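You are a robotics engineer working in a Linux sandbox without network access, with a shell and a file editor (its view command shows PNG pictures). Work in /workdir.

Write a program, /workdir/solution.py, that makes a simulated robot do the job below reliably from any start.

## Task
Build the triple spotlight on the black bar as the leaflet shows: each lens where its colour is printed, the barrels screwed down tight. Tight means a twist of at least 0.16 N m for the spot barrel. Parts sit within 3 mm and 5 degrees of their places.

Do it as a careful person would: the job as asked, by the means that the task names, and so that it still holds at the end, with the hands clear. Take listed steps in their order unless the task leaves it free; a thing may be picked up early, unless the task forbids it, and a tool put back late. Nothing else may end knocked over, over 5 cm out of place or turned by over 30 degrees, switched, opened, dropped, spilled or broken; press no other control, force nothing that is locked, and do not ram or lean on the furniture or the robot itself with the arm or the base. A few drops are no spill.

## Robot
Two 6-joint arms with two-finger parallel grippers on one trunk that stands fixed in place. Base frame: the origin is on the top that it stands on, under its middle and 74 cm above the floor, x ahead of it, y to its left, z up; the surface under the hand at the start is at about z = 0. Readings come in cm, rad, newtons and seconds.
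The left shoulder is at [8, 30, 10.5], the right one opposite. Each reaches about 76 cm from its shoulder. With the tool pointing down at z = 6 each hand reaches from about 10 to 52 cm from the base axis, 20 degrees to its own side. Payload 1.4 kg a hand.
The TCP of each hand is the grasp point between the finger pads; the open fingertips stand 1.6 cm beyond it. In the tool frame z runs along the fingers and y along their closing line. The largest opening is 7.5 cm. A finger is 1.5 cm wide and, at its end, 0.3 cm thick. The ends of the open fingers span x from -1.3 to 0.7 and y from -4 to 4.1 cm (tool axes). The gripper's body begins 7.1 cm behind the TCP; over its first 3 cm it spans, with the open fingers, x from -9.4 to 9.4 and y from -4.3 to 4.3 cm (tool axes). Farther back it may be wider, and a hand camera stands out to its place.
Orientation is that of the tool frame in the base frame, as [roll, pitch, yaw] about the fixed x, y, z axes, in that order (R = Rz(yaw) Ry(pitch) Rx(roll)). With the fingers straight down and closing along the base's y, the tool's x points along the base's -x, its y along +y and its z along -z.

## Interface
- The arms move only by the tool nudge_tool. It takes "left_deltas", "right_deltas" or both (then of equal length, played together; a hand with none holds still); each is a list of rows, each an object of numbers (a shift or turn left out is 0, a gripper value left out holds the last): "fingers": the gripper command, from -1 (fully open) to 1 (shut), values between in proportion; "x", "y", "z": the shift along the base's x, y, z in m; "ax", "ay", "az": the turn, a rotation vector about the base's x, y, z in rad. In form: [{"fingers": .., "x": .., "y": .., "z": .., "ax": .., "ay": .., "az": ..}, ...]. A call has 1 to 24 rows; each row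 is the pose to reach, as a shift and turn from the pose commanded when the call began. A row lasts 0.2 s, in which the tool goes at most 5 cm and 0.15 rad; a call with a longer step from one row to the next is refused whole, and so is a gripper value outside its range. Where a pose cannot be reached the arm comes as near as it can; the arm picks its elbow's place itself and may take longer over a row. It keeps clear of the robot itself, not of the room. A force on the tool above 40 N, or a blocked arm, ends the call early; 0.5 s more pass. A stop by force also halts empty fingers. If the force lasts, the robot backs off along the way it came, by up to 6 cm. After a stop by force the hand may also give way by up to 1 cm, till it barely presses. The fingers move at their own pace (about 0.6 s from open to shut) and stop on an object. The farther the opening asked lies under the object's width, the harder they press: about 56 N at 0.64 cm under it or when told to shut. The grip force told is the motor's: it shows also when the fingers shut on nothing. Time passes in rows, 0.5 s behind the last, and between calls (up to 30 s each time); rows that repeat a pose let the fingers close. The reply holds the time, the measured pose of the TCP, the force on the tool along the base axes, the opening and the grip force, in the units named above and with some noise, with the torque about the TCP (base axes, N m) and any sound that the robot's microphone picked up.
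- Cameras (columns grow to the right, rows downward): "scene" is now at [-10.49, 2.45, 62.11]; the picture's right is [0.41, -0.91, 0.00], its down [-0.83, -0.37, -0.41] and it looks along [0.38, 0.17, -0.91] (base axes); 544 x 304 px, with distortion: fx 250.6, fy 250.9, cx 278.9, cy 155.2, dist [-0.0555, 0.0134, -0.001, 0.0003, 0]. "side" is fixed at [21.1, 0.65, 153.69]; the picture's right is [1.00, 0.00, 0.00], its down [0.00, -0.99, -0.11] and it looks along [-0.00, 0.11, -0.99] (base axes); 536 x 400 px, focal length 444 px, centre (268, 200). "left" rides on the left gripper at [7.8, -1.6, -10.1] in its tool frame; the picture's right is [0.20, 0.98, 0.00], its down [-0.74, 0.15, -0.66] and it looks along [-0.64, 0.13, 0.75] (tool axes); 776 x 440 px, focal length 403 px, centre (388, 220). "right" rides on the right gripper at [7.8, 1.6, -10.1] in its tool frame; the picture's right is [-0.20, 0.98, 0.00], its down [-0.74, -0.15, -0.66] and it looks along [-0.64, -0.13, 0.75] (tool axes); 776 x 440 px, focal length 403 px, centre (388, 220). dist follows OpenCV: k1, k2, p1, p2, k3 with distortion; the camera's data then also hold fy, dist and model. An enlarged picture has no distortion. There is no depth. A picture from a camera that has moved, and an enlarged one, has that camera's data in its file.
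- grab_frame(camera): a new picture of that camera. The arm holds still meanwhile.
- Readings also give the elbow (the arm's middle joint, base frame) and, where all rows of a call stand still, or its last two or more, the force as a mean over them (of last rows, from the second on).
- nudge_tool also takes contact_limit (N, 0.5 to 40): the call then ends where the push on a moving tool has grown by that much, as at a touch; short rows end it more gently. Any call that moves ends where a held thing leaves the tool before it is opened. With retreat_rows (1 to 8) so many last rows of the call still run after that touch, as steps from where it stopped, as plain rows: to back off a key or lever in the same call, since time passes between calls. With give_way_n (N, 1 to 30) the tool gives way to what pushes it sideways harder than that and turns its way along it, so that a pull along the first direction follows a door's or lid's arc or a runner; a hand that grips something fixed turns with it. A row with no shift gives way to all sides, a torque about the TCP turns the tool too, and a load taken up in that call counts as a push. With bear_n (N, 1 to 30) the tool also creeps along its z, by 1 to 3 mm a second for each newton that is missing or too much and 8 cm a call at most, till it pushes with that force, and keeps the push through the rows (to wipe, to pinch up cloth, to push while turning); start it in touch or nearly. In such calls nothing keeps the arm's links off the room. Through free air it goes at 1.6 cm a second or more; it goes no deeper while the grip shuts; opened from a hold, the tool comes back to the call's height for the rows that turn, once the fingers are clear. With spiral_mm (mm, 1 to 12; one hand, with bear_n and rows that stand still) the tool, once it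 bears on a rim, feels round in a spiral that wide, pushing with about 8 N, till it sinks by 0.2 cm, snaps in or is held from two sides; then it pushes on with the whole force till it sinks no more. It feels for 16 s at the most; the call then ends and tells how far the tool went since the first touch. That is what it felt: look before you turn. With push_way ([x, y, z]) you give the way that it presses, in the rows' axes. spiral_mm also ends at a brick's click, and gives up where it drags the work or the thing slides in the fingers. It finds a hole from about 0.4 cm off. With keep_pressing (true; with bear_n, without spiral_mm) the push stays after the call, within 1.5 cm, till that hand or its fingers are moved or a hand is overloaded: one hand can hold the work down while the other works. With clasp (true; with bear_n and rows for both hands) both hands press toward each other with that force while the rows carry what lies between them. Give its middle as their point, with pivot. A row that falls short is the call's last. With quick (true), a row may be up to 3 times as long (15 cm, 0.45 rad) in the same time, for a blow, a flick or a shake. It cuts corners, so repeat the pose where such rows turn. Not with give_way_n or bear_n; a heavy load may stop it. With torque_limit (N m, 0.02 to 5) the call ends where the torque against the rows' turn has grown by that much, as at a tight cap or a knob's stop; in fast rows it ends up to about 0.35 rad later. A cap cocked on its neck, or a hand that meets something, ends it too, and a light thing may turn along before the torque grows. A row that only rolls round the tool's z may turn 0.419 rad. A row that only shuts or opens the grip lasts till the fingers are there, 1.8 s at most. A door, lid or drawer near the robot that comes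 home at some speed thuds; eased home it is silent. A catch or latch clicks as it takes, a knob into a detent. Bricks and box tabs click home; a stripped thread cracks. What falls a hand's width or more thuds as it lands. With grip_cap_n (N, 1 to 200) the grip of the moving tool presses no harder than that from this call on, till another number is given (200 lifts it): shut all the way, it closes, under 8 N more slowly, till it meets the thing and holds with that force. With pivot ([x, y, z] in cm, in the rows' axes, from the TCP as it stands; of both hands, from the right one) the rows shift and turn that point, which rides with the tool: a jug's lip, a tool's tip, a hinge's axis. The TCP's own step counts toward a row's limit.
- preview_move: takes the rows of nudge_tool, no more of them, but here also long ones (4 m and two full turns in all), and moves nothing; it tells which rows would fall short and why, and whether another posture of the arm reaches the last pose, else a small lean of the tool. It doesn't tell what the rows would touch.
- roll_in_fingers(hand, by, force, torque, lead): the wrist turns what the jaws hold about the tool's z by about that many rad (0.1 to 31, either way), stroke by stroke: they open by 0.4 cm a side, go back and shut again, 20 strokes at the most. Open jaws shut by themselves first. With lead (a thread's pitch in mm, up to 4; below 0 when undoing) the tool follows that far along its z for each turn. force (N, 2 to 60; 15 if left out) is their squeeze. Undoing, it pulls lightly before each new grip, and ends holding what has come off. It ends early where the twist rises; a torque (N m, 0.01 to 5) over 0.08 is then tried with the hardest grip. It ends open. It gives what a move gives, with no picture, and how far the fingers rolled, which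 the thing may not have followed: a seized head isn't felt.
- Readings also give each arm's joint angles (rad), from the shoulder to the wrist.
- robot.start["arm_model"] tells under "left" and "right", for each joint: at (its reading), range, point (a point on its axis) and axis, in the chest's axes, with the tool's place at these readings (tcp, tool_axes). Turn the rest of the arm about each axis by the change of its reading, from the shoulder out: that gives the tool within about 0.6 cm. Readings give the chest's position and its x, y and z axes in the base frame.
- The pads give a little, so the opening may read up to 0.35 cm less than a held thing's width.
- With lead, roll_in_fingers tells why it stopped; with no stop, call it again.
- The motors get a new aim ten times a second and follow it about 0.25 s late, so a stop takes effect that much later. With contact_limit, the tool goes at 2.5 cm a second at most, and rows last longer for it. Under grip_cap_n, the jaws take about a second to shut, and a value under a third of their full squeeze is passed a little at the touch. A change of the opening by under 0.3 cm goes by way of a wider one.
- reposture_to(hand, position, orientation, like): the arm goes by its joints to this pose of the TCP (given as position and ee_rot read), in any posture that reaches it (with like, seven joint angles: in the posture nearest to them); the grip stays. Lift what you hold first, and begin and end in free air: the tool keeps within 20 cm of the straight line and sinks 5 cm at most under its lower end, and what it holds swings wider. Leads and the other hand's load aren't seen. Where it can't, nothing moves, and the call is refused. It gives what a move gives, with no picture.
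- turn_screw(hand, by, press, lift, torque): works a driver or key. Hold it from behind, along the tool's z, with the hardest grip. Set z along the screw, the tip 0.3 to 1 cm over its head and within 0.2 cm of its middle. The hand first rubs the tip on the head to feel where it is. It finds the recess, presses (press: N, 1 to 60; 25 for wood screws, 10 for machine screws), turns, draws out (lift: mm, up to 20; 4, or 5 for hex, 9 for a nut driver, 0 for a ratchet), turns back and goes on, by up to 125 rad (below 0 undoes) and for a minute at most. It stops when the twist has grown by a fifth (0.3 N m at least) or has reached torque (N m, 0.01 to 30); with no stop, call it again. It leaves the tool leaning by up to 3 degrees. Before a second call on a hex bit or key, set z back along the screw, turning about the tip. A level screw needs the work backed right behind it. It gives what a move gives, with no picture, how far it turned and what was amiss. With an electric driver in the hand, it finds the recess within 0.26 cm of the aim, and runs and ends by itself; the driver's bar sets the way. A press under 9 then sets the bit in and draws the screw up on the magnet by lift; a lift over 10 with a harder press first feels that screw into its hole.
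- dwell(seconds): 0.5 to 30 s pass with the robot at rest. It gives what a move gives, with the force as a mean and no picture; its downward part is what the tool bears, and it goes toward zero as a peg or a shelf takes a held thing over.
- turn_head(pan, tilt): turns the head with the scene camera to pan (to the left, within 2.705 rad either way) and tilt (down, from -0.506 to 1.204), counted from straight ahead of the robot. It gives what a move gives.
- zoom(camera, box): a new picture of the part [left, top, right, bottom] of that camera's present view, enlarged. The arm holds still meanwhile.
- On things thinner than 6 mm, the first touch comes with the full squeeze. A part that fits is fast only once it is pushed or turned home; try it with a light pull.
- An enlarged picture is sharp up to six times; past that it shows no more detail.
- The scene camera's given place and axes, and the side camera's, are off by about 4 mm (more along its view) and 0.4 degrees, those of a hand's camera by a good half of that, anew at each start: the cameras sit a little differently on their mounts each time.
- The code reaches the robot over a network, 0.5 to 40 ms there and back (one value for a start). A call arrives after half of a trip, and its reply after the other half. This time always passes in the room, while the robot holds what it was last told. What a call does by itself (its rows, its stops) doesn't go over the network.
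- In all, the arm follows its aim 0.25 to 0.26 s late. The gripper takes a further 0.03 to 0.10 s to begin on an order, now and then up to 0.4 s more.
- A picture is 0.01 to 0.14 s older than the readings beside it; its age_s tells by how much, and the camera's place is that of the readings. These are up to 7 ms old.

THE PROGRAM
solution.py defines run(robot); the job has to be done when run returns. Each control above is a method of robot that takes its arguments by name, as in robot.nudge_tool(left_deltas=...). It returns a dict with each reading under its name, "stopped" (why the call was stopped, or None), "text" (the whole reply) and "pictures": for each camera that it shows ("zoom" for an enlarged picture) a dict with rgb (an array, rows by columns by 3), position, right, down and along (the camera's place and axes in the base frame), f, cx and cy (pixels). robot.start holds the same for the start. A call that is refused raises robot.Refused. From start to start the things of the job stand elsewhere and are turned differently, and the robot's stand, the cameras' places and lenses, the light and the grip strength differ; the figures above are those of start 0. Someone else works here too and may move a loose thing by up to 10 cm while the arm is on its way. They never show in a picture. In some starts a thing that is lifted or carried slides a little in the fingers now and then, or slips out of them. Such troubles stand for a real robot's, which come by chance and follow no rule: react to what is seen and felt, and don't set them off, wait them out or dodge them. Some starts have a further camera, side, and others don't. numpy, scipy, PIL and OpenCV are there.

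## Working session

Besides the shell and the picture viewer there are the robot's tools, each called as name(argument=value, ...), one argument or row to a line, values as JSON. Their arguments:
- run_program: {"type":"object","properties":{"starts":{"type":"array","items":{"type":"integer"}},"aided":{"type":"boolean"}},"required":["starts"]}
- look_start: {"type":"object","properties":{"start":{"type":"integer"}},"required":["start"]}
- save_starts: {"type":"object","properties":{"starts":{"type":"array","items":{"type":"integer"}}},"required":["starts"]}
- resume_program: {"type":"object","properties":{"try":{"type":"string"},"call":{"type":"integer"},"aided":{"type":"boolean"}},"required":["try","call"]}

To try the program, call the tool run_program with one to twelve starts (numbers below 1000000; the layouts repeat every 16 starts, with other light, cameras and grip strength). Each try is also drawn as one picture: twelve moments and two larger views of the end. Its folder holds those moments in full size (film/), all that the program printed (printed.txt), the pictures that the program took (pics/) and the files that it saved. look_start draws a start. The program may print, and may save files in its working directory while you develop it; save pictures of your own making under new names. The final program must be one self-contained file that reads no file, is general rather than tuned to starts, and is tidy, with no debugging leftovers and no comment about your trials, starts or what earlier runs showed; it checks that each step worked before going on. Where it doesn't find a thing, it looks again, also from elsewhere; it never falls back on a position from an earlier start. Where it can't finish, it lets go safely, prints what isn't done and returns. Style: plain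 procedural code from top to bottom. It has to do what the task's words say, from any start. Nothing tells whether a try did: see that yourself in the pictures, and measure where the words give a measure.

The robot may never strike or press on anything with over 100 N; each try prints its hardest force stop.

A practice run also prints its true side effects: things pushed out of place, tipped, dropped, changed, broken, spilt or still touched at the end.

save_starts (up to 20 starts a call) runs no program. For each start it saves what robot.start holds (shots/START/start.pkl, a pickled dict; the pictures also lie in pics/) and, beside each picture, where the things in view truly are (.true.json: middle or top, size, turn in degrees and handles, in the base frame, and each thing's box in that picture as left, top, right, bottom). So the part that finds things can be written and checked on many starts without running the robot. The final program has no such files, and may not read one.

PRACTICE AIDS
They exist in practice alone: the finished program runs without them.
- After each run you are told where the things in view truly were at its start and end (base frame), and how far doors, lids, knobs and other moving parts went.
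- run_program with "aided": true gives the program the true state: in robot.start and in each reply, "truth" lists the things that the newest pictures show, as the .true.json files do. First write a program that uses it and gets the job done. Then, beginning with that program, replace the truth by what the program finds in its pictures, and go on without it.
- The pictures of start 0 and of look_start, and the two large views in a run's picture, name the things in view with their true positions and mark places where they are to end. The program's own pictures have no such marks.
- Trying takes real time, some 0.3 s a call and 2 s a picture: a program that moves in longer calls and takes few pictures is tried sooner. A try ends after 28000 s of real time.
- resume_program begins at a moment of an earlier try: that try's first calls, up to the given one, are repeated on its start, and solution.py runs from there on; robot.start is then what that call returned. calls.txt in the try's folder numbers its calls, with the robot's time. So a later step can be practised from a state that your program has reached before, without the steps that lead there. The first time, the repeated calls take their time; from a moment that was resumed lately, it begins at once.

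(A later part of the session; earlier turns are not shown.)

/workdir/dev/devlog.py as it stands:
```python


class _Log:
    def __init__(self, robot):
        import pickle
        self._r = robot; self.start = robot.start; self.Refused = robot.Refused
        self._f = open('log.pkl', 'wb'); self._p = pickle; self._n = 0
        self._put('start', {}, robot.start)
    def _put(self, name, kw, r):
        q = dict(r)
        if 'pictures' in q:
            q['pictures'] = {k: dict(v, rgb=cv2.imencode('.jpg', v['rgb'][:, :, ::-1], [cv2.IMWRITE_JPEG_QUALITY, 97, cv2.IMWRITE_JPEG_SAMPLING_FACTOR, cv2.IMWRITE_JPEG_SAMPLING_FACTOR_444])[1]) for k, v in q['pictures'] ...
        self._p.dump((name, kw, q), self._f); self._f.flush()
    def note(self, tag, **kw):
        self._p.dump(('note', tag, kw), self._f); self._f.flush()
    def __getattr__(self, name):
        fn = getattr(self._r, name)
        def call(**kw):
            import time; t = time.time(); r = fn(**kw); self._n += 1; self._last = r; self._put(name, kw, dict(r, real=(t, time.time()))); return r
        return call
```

```bash
cd /workdir; ls; cat build.sh; wc -l src/*; cat src/10_head.py src/20_geom.py
```

```text
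build.sh
dev
mont.py
pics
runs
shots
solution.py
src
start0
#!/bin/bash
cd /workdir
if [ "$1" = final ]; then cat src/*.py > solution.py; else cat src/*.py dev/devlog.py dev/trace.py $@ > solution.py; fi
python3 -c "import ast;ast.parse(open('/workdir/solution.py').read())" && wc -l solution.py
   88 src/10_head.py
  116 src/20_geom.py
  266 src/30_track.py
  141 src/35_find.py
  202 src/40_move.py
  223 src/50_plan.py
  119 src/60_map.py
  317 src/70_handle.py
   98 src/80_run.py
 1570 total
"""Builds the triple spotlight: heat sinks, LED modules, reflector cups, lenses, barrels.

The head camera maps the table. Each grasp and each insertion is then steered by the hand's
camera, which fits edge models of the parts, and is checked by another look afterwards.
Lengths are in cm, angles in rad, poses are 4 x 4 matrices in the base frame.
"""
import itertools
from collections import Counter

import cv2
import numpy as np
from scipy import ndimage
from scipy.spatial.transform import Rotation

HANDS = ("left", "right")
UP = np.array([0.0, 0.0, 1.0])

# The arm: joint ranges, and how far friction keeps each joint behind its command.
LOW = np.array([-2.58, -1.536, 0.035, -1.536, -1.536, -2.06])
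HIGH = np.array([2.58, 2.06, 3.054, 1.536, 1.536, 2.06])
LAG_RISING = np.array([0.0087, 0.017, 0.018, 0.024, 0.018, 0.014])
LAG_FALLING = np.array([0.0087, 0.026, 0.018, 0.024, 0.018, 0.014])
READING_SIGNS = {"left": np.array([-1, 1, 1, 1, -1, -1]), "right": np.ones(6)}
WRIST_TO_TCP = np.array([4.4, 0.0, 16.63])

# A finger's outline in the tool frame: x, distance outward from the pad, z.
FINGER_INNER = np.array([[0.6, 0, 1.48], [-0.51, 0, 1.48], [-1.73, 0, 0.13], [-4.99, 0.23, -3.4]])
FINGER_OUTER = np.array([[0.6, 0.26, 1.48], [0.6, 0.75, -1.24], [0.6, 2.15, -4.6]])

# The parts, each in a frame at the middle of its underside.
# solids: cylinders (radius, bottom, top); rings: circular edges (radius, height); face: the clearest of them;
# tip: height of the fingertips in the grasp; seat: its height when fitted; depth: how far it slides in.
PARTS = {
    "sink": dict(solids=[(2.1, 1.0, 2.8)], rings=[(2.04, 2.8), (2.1, 2.74), (2.1, 2.6), (2.1, 1.0)],
                 face=(2.08, 2.8), tip=1.45, seat=2.4, depth=1.0),
    "led": dict(solids=[(2.0, 0.0, 0.6), (1.35, 0.6, 1.2)],
                rings=[(2.0, 0.6), (2.0, 0.0), (1.35, 0.6), (1.35, 1.2), (1.04, 1.2)],
                face=(2.0, 0.6), tip=0.14, seat=5.2, depth=0.8),
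    "cup": dict(solids=[(2.2, 0.5, 2.3)], rings=[(1.96, 2.3), (2.2, 2.3), (2.2, 0.5)],
                face=(2.1, 2.3), tip=1.0, seat=5.9, depth=0.5),
    "lens": dict(solids=[(2.2, 0.4, 1.2)], rings=[(2.12, 1.2), (2.2, 1.115), (2.2, 0.4)],
                 face=(2.17, 1.15), tip=0.56, seat=7.8, depth=0.4),
    "barrel": dict(solids=[(2.8, 0.0, 7.0)], rings=[(1.9, 7.0), (2.72, 7.0), (2.8, 6.9), (2.8, 0.0)],
                   face=(1.93, 7.0), tip=4.2, seat=2.4, depth=6.6),
}
KEYED = ("sink", "led")
SEATS = (-10.0, 0.0, 10.0)
PIN_OFFSET, PIN_RADIUS = 1.7, 0.2
NOTCH_HALF_WIDTH, NOTCH_ROOT = 0.26, 1.45
BAR_HALF_LENGTH, BAR_HALF_WIDTH, BAR_TOP = 15.4, 4.2, 2.4
COLLAR_RADIUS, COLLAR_TOP, POCKET = 2.33, 3.4, (1.54, 1.04)

# How the parts look along circles (radius, height[, half of the arc that faces the camera]): the ranges of
# warmth and lightness, compared with the table's, of the lightness's spread and of its deepest dip.
GREY, EVEN = (-0.75, -0.18), (0.0, 0.09)
LOOKS = {
    ("sink", None): {(0.6, 2.8): dict(warmth=GREY, lightness=(-0.05, 9), spread=EVEN),
                     (1.2, 2.8): dict(spread=EVEN), (1.7, 3.1): dict(warmth=GREY, dip=(0.25, 9))},
    ("led", None): {(0.4, 0.7): dict(warmth=(0.3, 9)), (1.2, 1.2): dict(warmth=GREY, lightness=(0.4, 9)),
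                    (1.7, 0.6): dict(warmth=GREY, lightness=(0.35, 9))},
    ("cup", None): {(1.3, 2.3): dict(warmth=GREY, lightness=(-0.6, 0.7), spread=(0.11, 9)),
                    (2.08, 2.3): dict(warmth=(-0.75, -0.1), lightness=(-9, 0.05)),
                    (2.2, 1.4, 1.0): dict(lightness=(-9, -0.2))},
    ("lens", "amber"): {(r, 1.2): dict(warmth=(0.45, 9), lightness=(-0.3, 9), dip=(0, 0.5)) for r in (0.6, 1.7)},
    ("lens", "white"): {(r, 1.2): dict(warmth=GREY, lightness=(0.45, 9), dip=(0, 0.2)) for r in (0.6, 1.2, 1.7)},
    ("lens", "blue"): {(r, 1.2): dict(warmth=(-9, -1.0), spread=(0, 0.2)) for r in (0.6, 1.7)},
    ("barrel", None): {(1.2, 7.0): dict(warmth=(-0.75, 0.1), lightness=(-9, 0.3)),
                       (2.36, 7.0): dict(warmth=GREY, lightness=(0.5, 9), spread=(0, 0.15)),
                       (2.8, 5.0, 1.0): dict(warmth=GREY, lightness=(0.0, 9))},
}
MAP_LOW, MAP_HIGH = np.array([-20.0, -85.0]), np.array([85.0, 85.0])

# The grasps to choose from, and the least share of a model's edges that a picture has to confirm.
TILTS = np.array([0.0, 0.1, 0.2, 0.3, 0.45, 0.6, -0.2, -0.35, -0.5, -0.65])
HEADINGS = np.arange(48) * np.pi / 24
CONFIRMED = 0.5

# Grips in N: the light one slips on a barrel that has come down. Twists in N m, as read with the wrist's friction.
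FIRM_GRIP, LIGHT_GRIP = 25, 12
SNUG_TWIST, TIGHT_TWIST = 0.17, 0.4

# Where a hand looks for what the head cannot see: the arm's swing and reach, and the hand's turn.
LOOKOUTS = ((0.7, 16, 1.6), (0.55, 30, 1.2), (0.0, 22, 0.0), (-0.7, 20, -1.4), (0.7, 24, 0.0), (-0.7, 24, 0.0),
            (-0.5, 34, -1.4), (-0.5, 34, 1.4))

ARMS = {}


# ---------------------------------------------------------------- geometry

def turn(vector):
    return cv2.Rodrigues(np.array(vector, float))[0]


def turn_vector(matrix):
    return Rotation.from_matrix(matrix[:3, :3]).as_rotvec()


def pose(position=(0, 0, 0), rotation=np.eye(3)):
    matrix = np.eye(4)
    matrix[:3, :3], matrix[:3, 3] = rotation, position
    return matrix


def upright(position, yaw=0.0):
    return pose(position, turn([0, 0, yaw]))


def inverse(matrix):
    return np.linalg.inv(matrix)


def carry(matrix, points):
    return np.asarray(points, float) @ matrix[:3, :3].T + matrix[:3, 3]


def raised(matrix, height):
    return pose(UP * height) @ matrix


def about(point, rotation):
    return pose(point - rotation @ point, rotation)


def yaw_of(matrix):
    return np.arctan2(matrix[1, 0] - matrix[0, 1], matrix[0, 0] + matrix[1, 1])


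def lean_of(matrix):
    return np.arccos(np.clip(matrix[2, 2], -1, 1))


def wrapped(angle, period=2 * np.pi):
    return (angle + period / 2) % period - period / 2


def unit(vectors):
    return vectors / np.maximum(np.linalg.norm(vectors, axis=-1, keepdims=True), 1e-9)


def read_pose(hand, joints):
    """Forward kinematics: the tool's pose as the robot reads it."""
    rotation = turn([0, 0, joints[0]])
    position = ARMS[hand]["shoulder"] + rotation @ [2.0, 0, 0]
    for angle, link in zip(joints[1:4], ([0, 0, 26.4], [-6.0, 0, 24.5], [0, 0, 7.4])):
        rotation = rotation @ turn([0, angle, 0])
        position = position + rotation @ link
    rotation = rotation @ turn([joints[4], 0, 0]) @ turn([0, 0, joints[5]])
    return pose(position + rotation @ WRIST_TO_TCP, rotation)


def read_joints(hand, tool):
    """Inverse kinematics of a pose as read, elbow up; None where the arm is too short."""
    wrist = carry(tool, -WRIST_TO_TCP) - ARMS[hand]["shoulder"]
    swing = np.arctan2(wrist[1], wrist[0])
    local = turn([0, 0, -swing]) @ tool[:3, :3]
    pitch = np.arctan2(local[0, 2], local[2, 2]) % (2 * np.pi)
    out = np.hypot(wrist[0], wrist[1]) - 2.0 - 7.4 * np.sin(pitch)
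    high = wrist[2] - 7.4 * np.cos(pitch)
    upper, fore = 26.4, np.hypot(6.0, 24.5)
    cosine = (out ** 2 + high ** 2 - upper ** 2 - fore ** 2) / (2 * upper * fore)
    if abs(cosine) > 0.99:
        return None
    bend = np.arccos(cosine)
    shoulder = np.arctan2(out, high) - np.arctan2(fore * np.sin(bend), upper + fore * cosine)
    elbow = bend + np.arctan2(6.0, 24.5)
    return np.array([swing, shoulder, elbow, pitch - shoulder - elbow,
                     -np.arcsin(np.clip(local[1, 2], -1, 1)), np.arctan2(local[1, 0], local[1, 1])])


def slant_at(hand, position):
    """The turn from the tool as read to the true tool; it swings round with the arm."""
    return turn(turn([0, 0, bearing(hand, position)]) @ ARMS[hand]["slant"])


def tool_pose(hand, joints):
    """The tool's true pose, as far as the camera has shown it."""
    tool = read_pose(hand, joints)
    return pose(tool[:3, 3] + UP * ARMS[hand]["rise"], slant_at(hand, tool[:3, 3]) @ tool[:3, :3])


def joints_for(hand, tool):
    return read_joints(hand, pose(tool[:3, 3] - UP * ARMS[hand]["rise"], slant_at(hand, tool[:3, 3]).T @ tool[:3, :3]))


def joint_room(joints):
    """How far the joints are from the nearest end of their ranges."""
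    return -1.0 if joints is None else min((joints - LOW).min(), (HIGH - joints).min())


def tool_now(hand):
    return tool_pose(hand, ARMS[hand]["read"])


def pointing(heading, tilt=0.0):
    """Fingers down, their camera looking toward the heading, and leaning that way by the tilt."""
    return turn([0, 0, heading]) @ turn([0, -tilt, 0]) @ np.diag([-1.0, 1.0, -1.0])


def bearing(hand, point):
    offset = point[:2] - ARMS[hand]["shoulder"][:2]
    return np.arctan2(offset[1], offset[0])
```

```bash
cd /workdir; cat src/30_track.py src/35_find.py
```

```text
# ---------------------------------------------------------------- edge models and their fit to a picture

def circle(radius, height, centre=0.0, count=56):
    """An edge is an array of rows: a point and the direction of the edge there."""
    angle = (np.arange(count) + 0.5) * 2 * np.pi / count
    cos, sin = np.cos(angle), np.sin(angle)
    return np.c_[centre + radius * cos, radius * sin, np.full(count, height), -sin, cos, 0 * cos]


def segment(start, end, count):
    start, end = np.array(start, float), np.array(end, float)
    share = np.linspace(0.1, 0.9, count)[:, None]
    return np.c_[start + share * (end - start), np.tile(unit(end - start), (count, 1))]


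def flanks(radius, bottom, top, eye, centre=0.0, count=5):
    """The two straight outlines of a standing cylinder."""
    toward = np.arctan2(eye[1], eye[0] - centre)
    spread = np.arccos(min(1.0, radius / np.hypot(eye[1], eye[0] - centre)))
    feet = [(centre + radius * np.cos(a), radius * np.sin(a)) for a in (toward - spread, toward + spread)]
    return np.vstack([segment((x, y, bottom), (x, y, top), count) for x, y in feet])


def keyed_edges(kind, eye):
    """The edges that show how a part is turned: a sink's pins, an LED's notches."""
    edges = []
    for side in (-1, 1):
        if kind == "sink":
            edges.append(flanks(PIN_RADIUS, 2.8, 3.35, eye, side * PIN_OFFSET, 6))
        if kind == "led":
            root, rim = side * NOTCH_ROOT, side * 1.98
            edges.append(segment((root, -NOTCH_HALF_WIDTH, 0.6), (root, NOTCH_HALF_WIDTH, 0.6), 4))
            for y in (-NOTCH_HALF_WIDTH, NOTCH_HALF_WIDTH):
                edges += [segment((root, y, 0.6), (rim, y, 0.6), 6), segment((rim, y, 0), (rim, y, 0.6), 4)]
    return edges


def bar_edges(eye):
    edges = []
    for x in SEATS:
        edges += [circle(COLLAR_RADIUS, COLLAR_TOP, x, 40), circle(2.42, BAR_TOP, x, 40)]
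        corners = [(x + i * POCKET[0], j * POCKET[1], COLLAR_TOP) for i, j in ((1, 1), (-1, 1), (-1, -1), (1, -1))]
        edges += [segment(a, b, 7) for a, b in zip(corners, corners[1:] + corners[:1])]
    for side in (-1, 1):
        y, x = side * BAR_HALF_WIDTH, side * BAR_HALF_LENGTH
        height = 0.0 if side * eye[1] > 6 else BAR_TOP - 0.1
        edges.append(segment((-17, y, height), (17, y, height), 50))
        height = 0.0 if side * eye[0] > 17 else BAR_TOP - 0.1
        edges.append(segment((x, -4, height), (x, 4, height), 12))
    return edges


def edges_of(kind, eye):
    if kind == "bar":
        return np.vstack(bar_edges(eye))
    rings = np.vstack([circle(radius, height) for radius, height in PARTS[kind]["rings"]])
    if kind == "led":
        rings = rings[(np.abs(rings[:, 1]) > NOTCH_HALF_WIDTH + 0.05) | (np.abs(rings[:, 0]) < 1.5)]
    return np.vstack([rings] + [flanks(*solid, eye) for solid in PARTS[kind]["solids"]] + keyed_edges(kind, eye))


def solids_of(kind, placed):
    if kind == "bar":
        return [(placed @ pose((x, 0, 0)), COLLAR_RADIUS, BAR_TOP, COLLAR_TOP) for x in SEATS]
    return [(placed, *solid) for solid in PARTS[kind]["solids"]]


def hidden(points, eye, solids, margin):
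    """Which points lie behind one of the cylinders, these being grown by the margin."""
    result = np.zeros(len(points), bool)
    for placed, radius, bottom, top in solids:
        start = carry(inverse(placed), points)
        ray = carry(inverse(placed), eye) - start
        ends = (np.array([[bottom - margin], [top + margin]]) - start[:, 2]) / ray[:, 2]
        first, last = np.maximum(ends.min(0), 0), np.minimum(ends.max(0), 1)
        nearest = -(start[:, :2] * ray[:, :2]).sum(1) / np.maximum((ray[:, :2] ** 2).sum(1), 1e-9)
        closest = start[:, :2] + np.clip(nearest, first, np.maximum(first, last))[:, None] * ray[:, :2]
        result |= (first < last) & (np.linalg.norm(closest, axis=1) < radius + margin)
    return result


def project(view, points):
    local = carry(inverse(view["pose"]), points)
    return local[..., :2] / np.maximum(local[..., 2:], 0.5) * view["f"] + view["centre"]


def sample(image, pixels):
    pixels = np.clip(pixels - 0.5, -1e4, 1e4).astype(np.float32)
    return cv2.remap(image, pixels[..., 0], pixels[..., 1], cv2.INTER_LINEAR, borderMode=cv2.BORDER_REPLICATE)


def in_frame(view, pixels, border=3):
    return ((pixels > border) & (pixels < np.array(view["rgb"].shape[1::-1]) - border)).all(-1)


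def finger_points(width, side):
    outline = np.vstack([FINGER_INNER, [[-8.5, 0.3, -6.5], [-8.5, 3.0, -6.5]], FINGER_OUTER, [[0.6, 0, -6.5]]])
    return (outline + [0, width / 2, 0]) * [1, side, 1]


def behind_fingers(view, points):
    result = np.zeros(len(points), bool)
    if "tool" not in view:
        return result
    pixels = project(view, points)
    across = carry(inverse(view["tool"]), points)[:, 1]
    for side in (-1, 1):
        hull = cv2.convexHull(project(view, carry(view["tool"], finger_points(view["width"], side))).astype(np.float32))
        for index in np.flatnonzero(side * across > view["width"] / 2 + 0.15):
            result[index] |= cv2.pointPolygonTest(hull, tuple(pixels[index].tolist()), True) > -view["f"] * 0.01
    return result


def visible_edges(view, group, placed, blockers=()):
    """The edges in view, in the base frame, of a rigid group of (kind, pose within the group)."""
    eye = view["pose"][:3, 3]
    edges, own = [], []
    for kind, local in group:
        member = placed @ local
        rows = finger_edges(view["width"]) if kind == "fingers" else edges_of(kind, carry(inverse(member), eye))
        edges.append(np.c_[carry(member, rows[:, :3]), rows[:, 3:] @ member[:3, :3].T])
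        own += [] if kind == "fingers" else solids_of(kind, member)
    edges = np.vstack(edges)
    others = [solid for kind, member in blockers for solid in solids_of(kind, member)]
    points = edges[:, :3]
    unseen = hidden(points, eye, own, -0.04) | hidden(points, eye, others, 0.12) | behind_fingers(view, points)
    return edges[~unseen & in_frame(view, project(view, points))]


def finger_edges(width):
    edges = []
    for side, outline in itertools.product((-1, 1), (FINGER_INNER, FINGER_OUTER)):
        corners = (outline + [0, width / 2, 0]) * [1, side, 1]
        edges += [segment(a, b, 14) for a, b in zip(corners, corners[1:])]
    return np.vstack(edges)


def edge_pixels(view, edges):
    """Where the edges lie in the picture, and their unit normals there."""
    pixels = project(view, edges[:, :3])
    along = unit(project(view, edges[:, :3] + 0.01 * edges[:, 3:]) - pixels)
    return pixels, np.c_[along[:, 1], -along[:, 0]]


def direction_field(rgb, blur):
    """Per pixel, the direction of the edge as a doubled angle, its length near 1 on a clear edge."""
    image = cv2.GaussianBlur(np.sqrt(rgb.astype(np.float32)), (0, 0), blur)
    dx, dy = cv2.Sobel(image, -1, 1, 0) * blur / 8, cv2.Sobel(image, -1, 0, 1) * blur / 8
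    strength = np.sqrt((dx * dx + dy * dy).sum(2))
    field = np.dstack([(dx * dx - dy * dy).sum(2), 2 * (dx * dy).sum(2)])
    return field / ((strength + 1e-6) * (strength + 0.35))[..., None]


def agreement(field, pixels, normals):
    values = sample(field, pixels)
    return (values[..., 0] * (normals[:, 0] ** 2 - normals[:, 1] ** 2)
            + values[..., 1] * 2 * normals[:, 0] * normals[:, 1]).mean(-1)


def pixels_per_cm(view, point):
    return view["f"] / max(carry(inverse(view["pose"]), point)[2], 1.0)


def best_move(view, edges, moves, step):
    """Of many small rigid moves, the one after which the edges agree best with the picture."""
    edges = edges[::len(edges) // 160 + 1]
    field = direction_field(view["rgb"], max(1.0, 0.7 * step * pixels_per_cm(view, edges[:, :3].mean(0))))
    normals = edge_pixels(view, edges)[1]
    scores = []
    for some in np.array_split(moves, len(moves) // 2000 + 1):
        points = edges[:, :3] @ some[:, :3, :3].transpose(0, 2, 1) + some[:, None, :3, 3]
        scores.append(agreement(field, project(view, points), normals))
    return moves[np.concatenate(scores).argmax()]


def search_shift(view, edges, reach, depth_reach):
    """The best shift across and along the line of sight."""
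    if len(edges) < 20:
        return np.eye(4)
    sight = unit(edges[:, :3].mean(0) - view["pose"][:3, 3])
    across = unit(np.cross(sight, view["pose"][:3, 1]))
    step = max(reach / 20, 0.05)
    grid = np.arange(-reach, reach + 1e-6, step)
    depths = np.linspace(-depth_reach, depth_reach, 2 * int(depth_reach / 0.45) + 3)
    shifts = np.stack(np.meshgrid(grid, grid, depths), -1).reshape(-1, 3)
    moves = np.tile(np.eye(4), (len(shifts), 1, 1))
    moves[:, :3, 3] = shifts @ np.array([across, np.cross(sight, across), sight])
    return best_move(view, edges, moves, step)


def search_turn(view, edges, centre, reach):
    """The best turn about a point."""
    if len(edges) < 20:
        return np.eye(4)
    grid = np.linspace(-reach, reach, 15)
    moves = np.tile(np.eye(4), (len(grid) ** 3, 1, 1))
    moves[:, :3, :3] = Rotation.from_rotvec(np.stack(np.meshgrid(grid, grid, grid), -1).reshape(-1, 3)).as_matrix()
    moves[:, :3, 3] = centre - moves[:, :3, :3] @ centre
    return best_move(view, edges, moves, 1.5 * reach)


def search_yaw(view, kind, placed, reach=np.pi / 2):
    """Turns a sink or an LED to where its pins or notches agree best with the picture."""
    if kind not in KEYED:
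        return placed
    eye = view["pose"][:3, 3]
    field = direction_field(view["rgb"], max(1.0, 0.04 * pixels_per_cm(view, placed[:3, 3])))
    options, scores = [placed @ upright((0, 0, 0), yaw) for yaw in np.arange(-reach, reach, 0.025)], []
    for option in options:
        rows = np.vstack(keyed_edges(kind, carry(inverse(option), eye)))
        edges = np.c_[carry(option, rows[:, :3]), rows[:, 3:] @ option[:3, :3].T]
        edges = edges[~hidden(edges[:, :3], eye, solids_of(kind, option), -0.04)]
        pixels, normals = edge_pixels(view, edges)
        scores.append(agreement(field, pixels[None], normals)[0] * len(edges))
    return options[int(np.argmax(scores))]


def edge_offsets(image, pixels, normals, reach):
    """Along each normal, how far off the likeliest edge lies, and how clear it is."""
    steps = np.arange(-reach - 1, reach + 1.01, 0.5)
    line = pixels[:, None] + steps[None, :, None] * normals[:, None]
    along = np.c_[-normals[:, 1], normals[:, 0]][:, None]
    profile = sum(sample(image, line + k * along) for k in (-1.5, 0, 1.5)) / 3
    slope = np.linalg.norm(profile[:, 2:] - profile[:, :-2], axis=2)
    before, here, after = slope[:, :-2], slope[:, 1:-1], slope[:, 2:]
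    score = np.where((here >= after) & (here > before), np.sqrt(here) * np.exp(-(steps[2:-2] / reach) ** 2), 0)
    pick = np.arange(len(pixels)), score.argmax(1)
    curve = np.minimum(before[pick] - 2 * here[pick] + after[pick], -1e-9)
    offsets = steps[2:-2][pick[1]] + np.clip(0.25 * (before[pick] - after[pick]) / curve, -0.5, 0.5)
    return offsets, np.clip(here[pick] / 0.35, 0, 1) ** 2 * (score.max(1) > 0)


def fit_edges(view, group, placed, spread, blockers=(), reach=0.25):
    """Refines the pose of a group. The spread tells how far its place, lean and yaw may be off.

    Returns the pose and the share of the edges in view that the picture confirms.
    """
    image = cv2.GaussianBlur(np.sqrt(view["rgb"].astype(np.float32)), (0, 0), 1.0)
    edges = visible_edges(view, group, placed, blockers)
    if len(edges) < 20:
        return placed, 0.0
    anchor = carry(inverse(placed), edges[:, :3].mean(0))
    scale = pixels_per_cm(view, carry(placed, anchor))
    stiffness = np.diag(1 / np.array(spread)[[0, 0, 0, 1, 1, 2]] ** 2)
    moved, confirmed = np.zeros(6), 0.0
    for window in np.maximum(np.r_[reach, reach, np.geomspace(reach, 0.04, 8)] * scale, 2.0):
        edges = visible_edges(view, group, placed, blockers)
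        if len(edges) < 20:
            return placed, 0.0
        pixels, normals = edge_pixels(view, edges)
        offsets, clarity = edge_offsets(image, pixels, normals, window)
        local = carry(inverse(view["pose"]), edges[:, :3])
        pull = np.c_[normals, -(normals * local[:, :2]).sum(1) / local[:, 2]] * view["f"] / local[:, 2:]
        pull = pull @ view["pose"][:3, :3].T @ placed[:3, :3]
        jacobian = np.c_[pull, np.cross(carry(inverse(placed), edges[:, :3]) - anchor, pull)]
        step, noise = np.zeros(6), max(1.0, 0.025 * scale)
        for softness in (0.8, 0.5, 0.35, 0.3, 0.3):
            weights = clarity / (1 + ((offsets - jacobian @ step) / (softness * window)) ** 2) ** 2 / noise ** 2
            step = np.linalg.solve(jacobian.T @ (jacobian * weights[:, None]) + stiffness,
                                   jacobian.T @ (weights * offsets) - stiffness @ moved)
        moved += step
        placed = placed @ pose(step[:3]) @ about(anchor, turn(step[3:]))
        confirmed = np.mean((clarity > 0.25) & (np.abs(offsets - jacobian @ step) < 0.6 * window))
    return placed, confirmed


# ---------------------------------------------------------------- finding things in a picture

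def ground_points(view, pixels, height):
    """Where the rays through the pixels meet a level plane."""
    rays = np.c_[(pixels - view["centre"]) / view["f"], np.ones(len(pixels))] @ view["pose"][:3, :3].T
    eye = view["pose"][:3, 3]
    return eye + rays * (eye[2] - height) / np.maximum(-rays[:, 2:], 0.3)


def shades(view):
    """Per pixel, how much warmer and how much lighter than the table it is, as logarithms."""
    if "shades" not in view:
        image = np.log(cv2.GaussianBlur(view["rgb"].astype(np.float32), (0, 0), 1.0) + 8)
        image = np.dstack([image[..., 0] - image[..., 2], image.mean(2)])
        brown = image[::4, ::4][np.abs(image[::4, ::4, 0] - 0.5) < 0.28]
        view["shades"] = (image - (np.median(brown, axis=0) if len(brown) > 200 else [0.5, 4.7])).astype(np.float32)
    return view["shades"]


def level_grid(low, high, step, height):
    x, y = np.meshgrid(np.arange(low[0], high[0], step), np.arange(low[1], high[1], step), indexing="ij")
    return np.dstack([x, y, np.full(x.shape, height)])


def ring_centres(view, radius, height, step=0.15):
    """The places on the table over which a level circle of that size shows, each with its clarity."""
    rows, columns = view["rgb"].shape[:2]
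    corners = ground_points(view, np.array([(0, 0), (columns, 0), (0, rows), (columns, rows)], float), height)
    low, high = np.maximum(corners.min(0)[:2], MAP_LOW), np.minimum(corners.max(0)[:2], MAP_HIGH)
    if (high - low).min() < 6:
        return []
    grid = level_grid(low, high, step, height)
    pixels = project(view, grid)
    field = direction_field(sample(view["rgb"], pixels), 1.1) * in_frame(view, pixels)[..., None]
    u, v = np.meshgrid(*[np.arange(-3, 3.01, step)] * 2)
    ring = np.exp(-((np.hypot(u, v) - radius) / step) ** 2)
    clarity = sum(cv2.filter2D(field[..., k], -1, ring / ring.sum() * wave(2 * np.arctan2(v, u)))
                  for k, wave in enumerate((np.cos, np.sin)))
    peaks = (clarity > 0.42) & (clarity == cv2.dilate(clarity, np.ones((9, 9))))
    return list(zip(grid[peaks] * [1, 1, 0], clarity[peaks]))


def probe(view, centre, radius, height, half_arc=3.06):
    """The shades along a level circle, or along the arc of it that faces the camera."""
    toward = view["pose"][:2, 3] - centre[:2]
    angles = np.arctan2(toward[1], toward[0]) + np.linspace(-half_arc, half_arc, 40)
    points = centre + np.c_[radius * np.cos(angles), radius * np.sin(angles), np.full(40, height)]
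    return sample(shades(view), project(view, points)[None])[0]


def looks_like(view, centre, look):
    for place, ranges in look.items():
        warmth, lightness = probe(view, centre, *place).T
        least, lower, middle, upper = np.percentile(lightness, (1, 25, 50, 75))
        measures = dict(warmth=np.median(warmth), lightness=middle, spread=upper - lower, dip=middle - least)
        if not all(low <= measures[name] <= high for name, (low, high) in ranges.items()):
            return False
    return True


def spot_parts(view):
    """The parts that stand on the table in this picture."""
    things = []
    for kind, part in PARTS.items():
        radius, height = part["face"]
        for centre, clarity in ring_centres(view, radius, height):
            whole = in_frame(view, project(view, centre + UP * height), radius * pixels_per_cm(view, centre))
            if whole and np.mean(np.abs(probe(view, centre, extent(kind)[0] + 1.2, 0.0)[:, 0]) < 0.21) > 0.3:
                things += [dict(kind=kind, colour=colour, pose=upright(centre), clarity=clarity)
                           for (name, colour), look in LOOKS.items() if name == kind and looks_like(view, centre, look)]
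    return distinct(things)


def distance(thing, other):
    return np.linalg.norm((thing["pose"] - other["pose"])[:2, 3])


def distinct(things):
    kept = []
    for thing in sorted(things, key=lambda thing: -thing["clarity"]):
        if all(distance(thing, other) > 3.5 for other in kept):
            kept.append(thing)
    return kept


def share_of_views(views, test, height, step):
    """A map of the table: the share of the pictures of each place in which its shade passes the test."""
    grid = level_grid(MAP_LOW, MAP_HIGH, step, height)
    passed, seen = np.zeros((2, *grid.shape[:2]), np.float32)
    for view in views:
        pixels = project(view, grid)
        passed += test(sample(shades(view), pixels)) & in_frame(view, pixels)
        seen += in_frame(view, pixels)
    return passed / np.maximum(seen, 1)


def spot_bar(views, step=0.5):
    """The pose of a dark oblong of the bar's size that has brass at its seats."""
    dark = share_of_views(views, lambda shade: (shade[..., 0] < -0.2) & (shade[..., 1] < 0), BAR_TOP, step)
    brass = share_of_views(views, lambda shade: shade[..., 0] > 0.3, COLLAR_TOP, step)
    offsets = level_grid((-19, -19), (19.1, 19.1), step, 0.0)
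    best = (-np.inf, None)
    for yaw in np.arange(0, np.pi, 0.04):
        x, y, _ = np.abs(offsets @ turn([0, 0, yaw])).transpose(2, 0, 1)
        outside = np.maximum(x - BAR_HALF_LENGTH, y - BAR_HALF_WIDTH)
        from_seat = np.hypot(np.minimum(x, np.abs(x - SEATS[2])), y)
        terms = ((dark, (outside < 0) & (from_seat > 3), 1.0), (dark, np.abs(outside - 1.6) < 1.0, -1.0),
                 (brass, np.abs(from_seat - 2.0) < 0.5, 0.5))
        match = sum(cv2.filter2D(layer, -1, weight * mask / mask.sum()) for layer, mask, weight in terms)
        if match.max() > best[0]:
            cell = np.array(np.unravel_index(match.argmax(), match.shape))
            best = (match.max(), upright((*(MAP_LOW + step * cell), 0), yaw))
    return best[1]


def printed_warmth(view, bar):
    """For each seat, how much amber (above 0) or blue (below 0) is printed beside it."""
    warmth = []
    for x in SEATS:
        strip = level_grid((-2.4, 2.8), (2.4, 3.95), 0.07, BAR_TOP).reshape(-1, 3)
        points = carry(bar, np.vstack([strip, strip * [1, -1, 1]]) + [x, 0, 0])
        pixels = project(view, points)
        seen = in_frame(view, pixels) & ~hidden(points, view["pose"][:3, 3], solids_of("bar", bar), 0.25)
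        shade = sample(shades(view), pixels[None])[0]
        warmth.append(np.mean(seen & (shade[:, 0] > 0.2)) - np.mean(seen & (shade[:, 0] < -0.7)))
    return warmth


def overhang_map(views):
    """For each square cm, how far it lies beyond the bare table: under the leaflet, a carton or past an edge."""
    bare = share_of_views(views, lambda shade: (np.abs(shade + [0.04, 0]) < [0.16, 0.65]).all(-1), 0.0, 1.0) > 0.1
    bare = cv2.morphologyEx(bare.astype(np.uint8), cv2.MORPH_OPEN, np.ones((3, 3)))
    patches = ndimage.label(bare)[0]
    large = np.bincount(patches.ravel())[patches] > 60
    grid = level_grid(MAP_LOW, MAP_HIGH, 1.0, 0.0)
    robot = (clearances(grid.reshape(-1, 3), np.array(robot_columns(None))) < 2).reshape(bare.shape)
    bare = ndimage.distance_transform_edt(~(bare.astype(bool) & large | robot)) <= 5
    bare = ndimage.distance_transform_edt(ndimage.binary_fill_holes(bare)) > 5
    return (ndimage.distance_transform_edt(~bare) - ndimage.distance_transform_edt(bare)).astype(np.float32)
```

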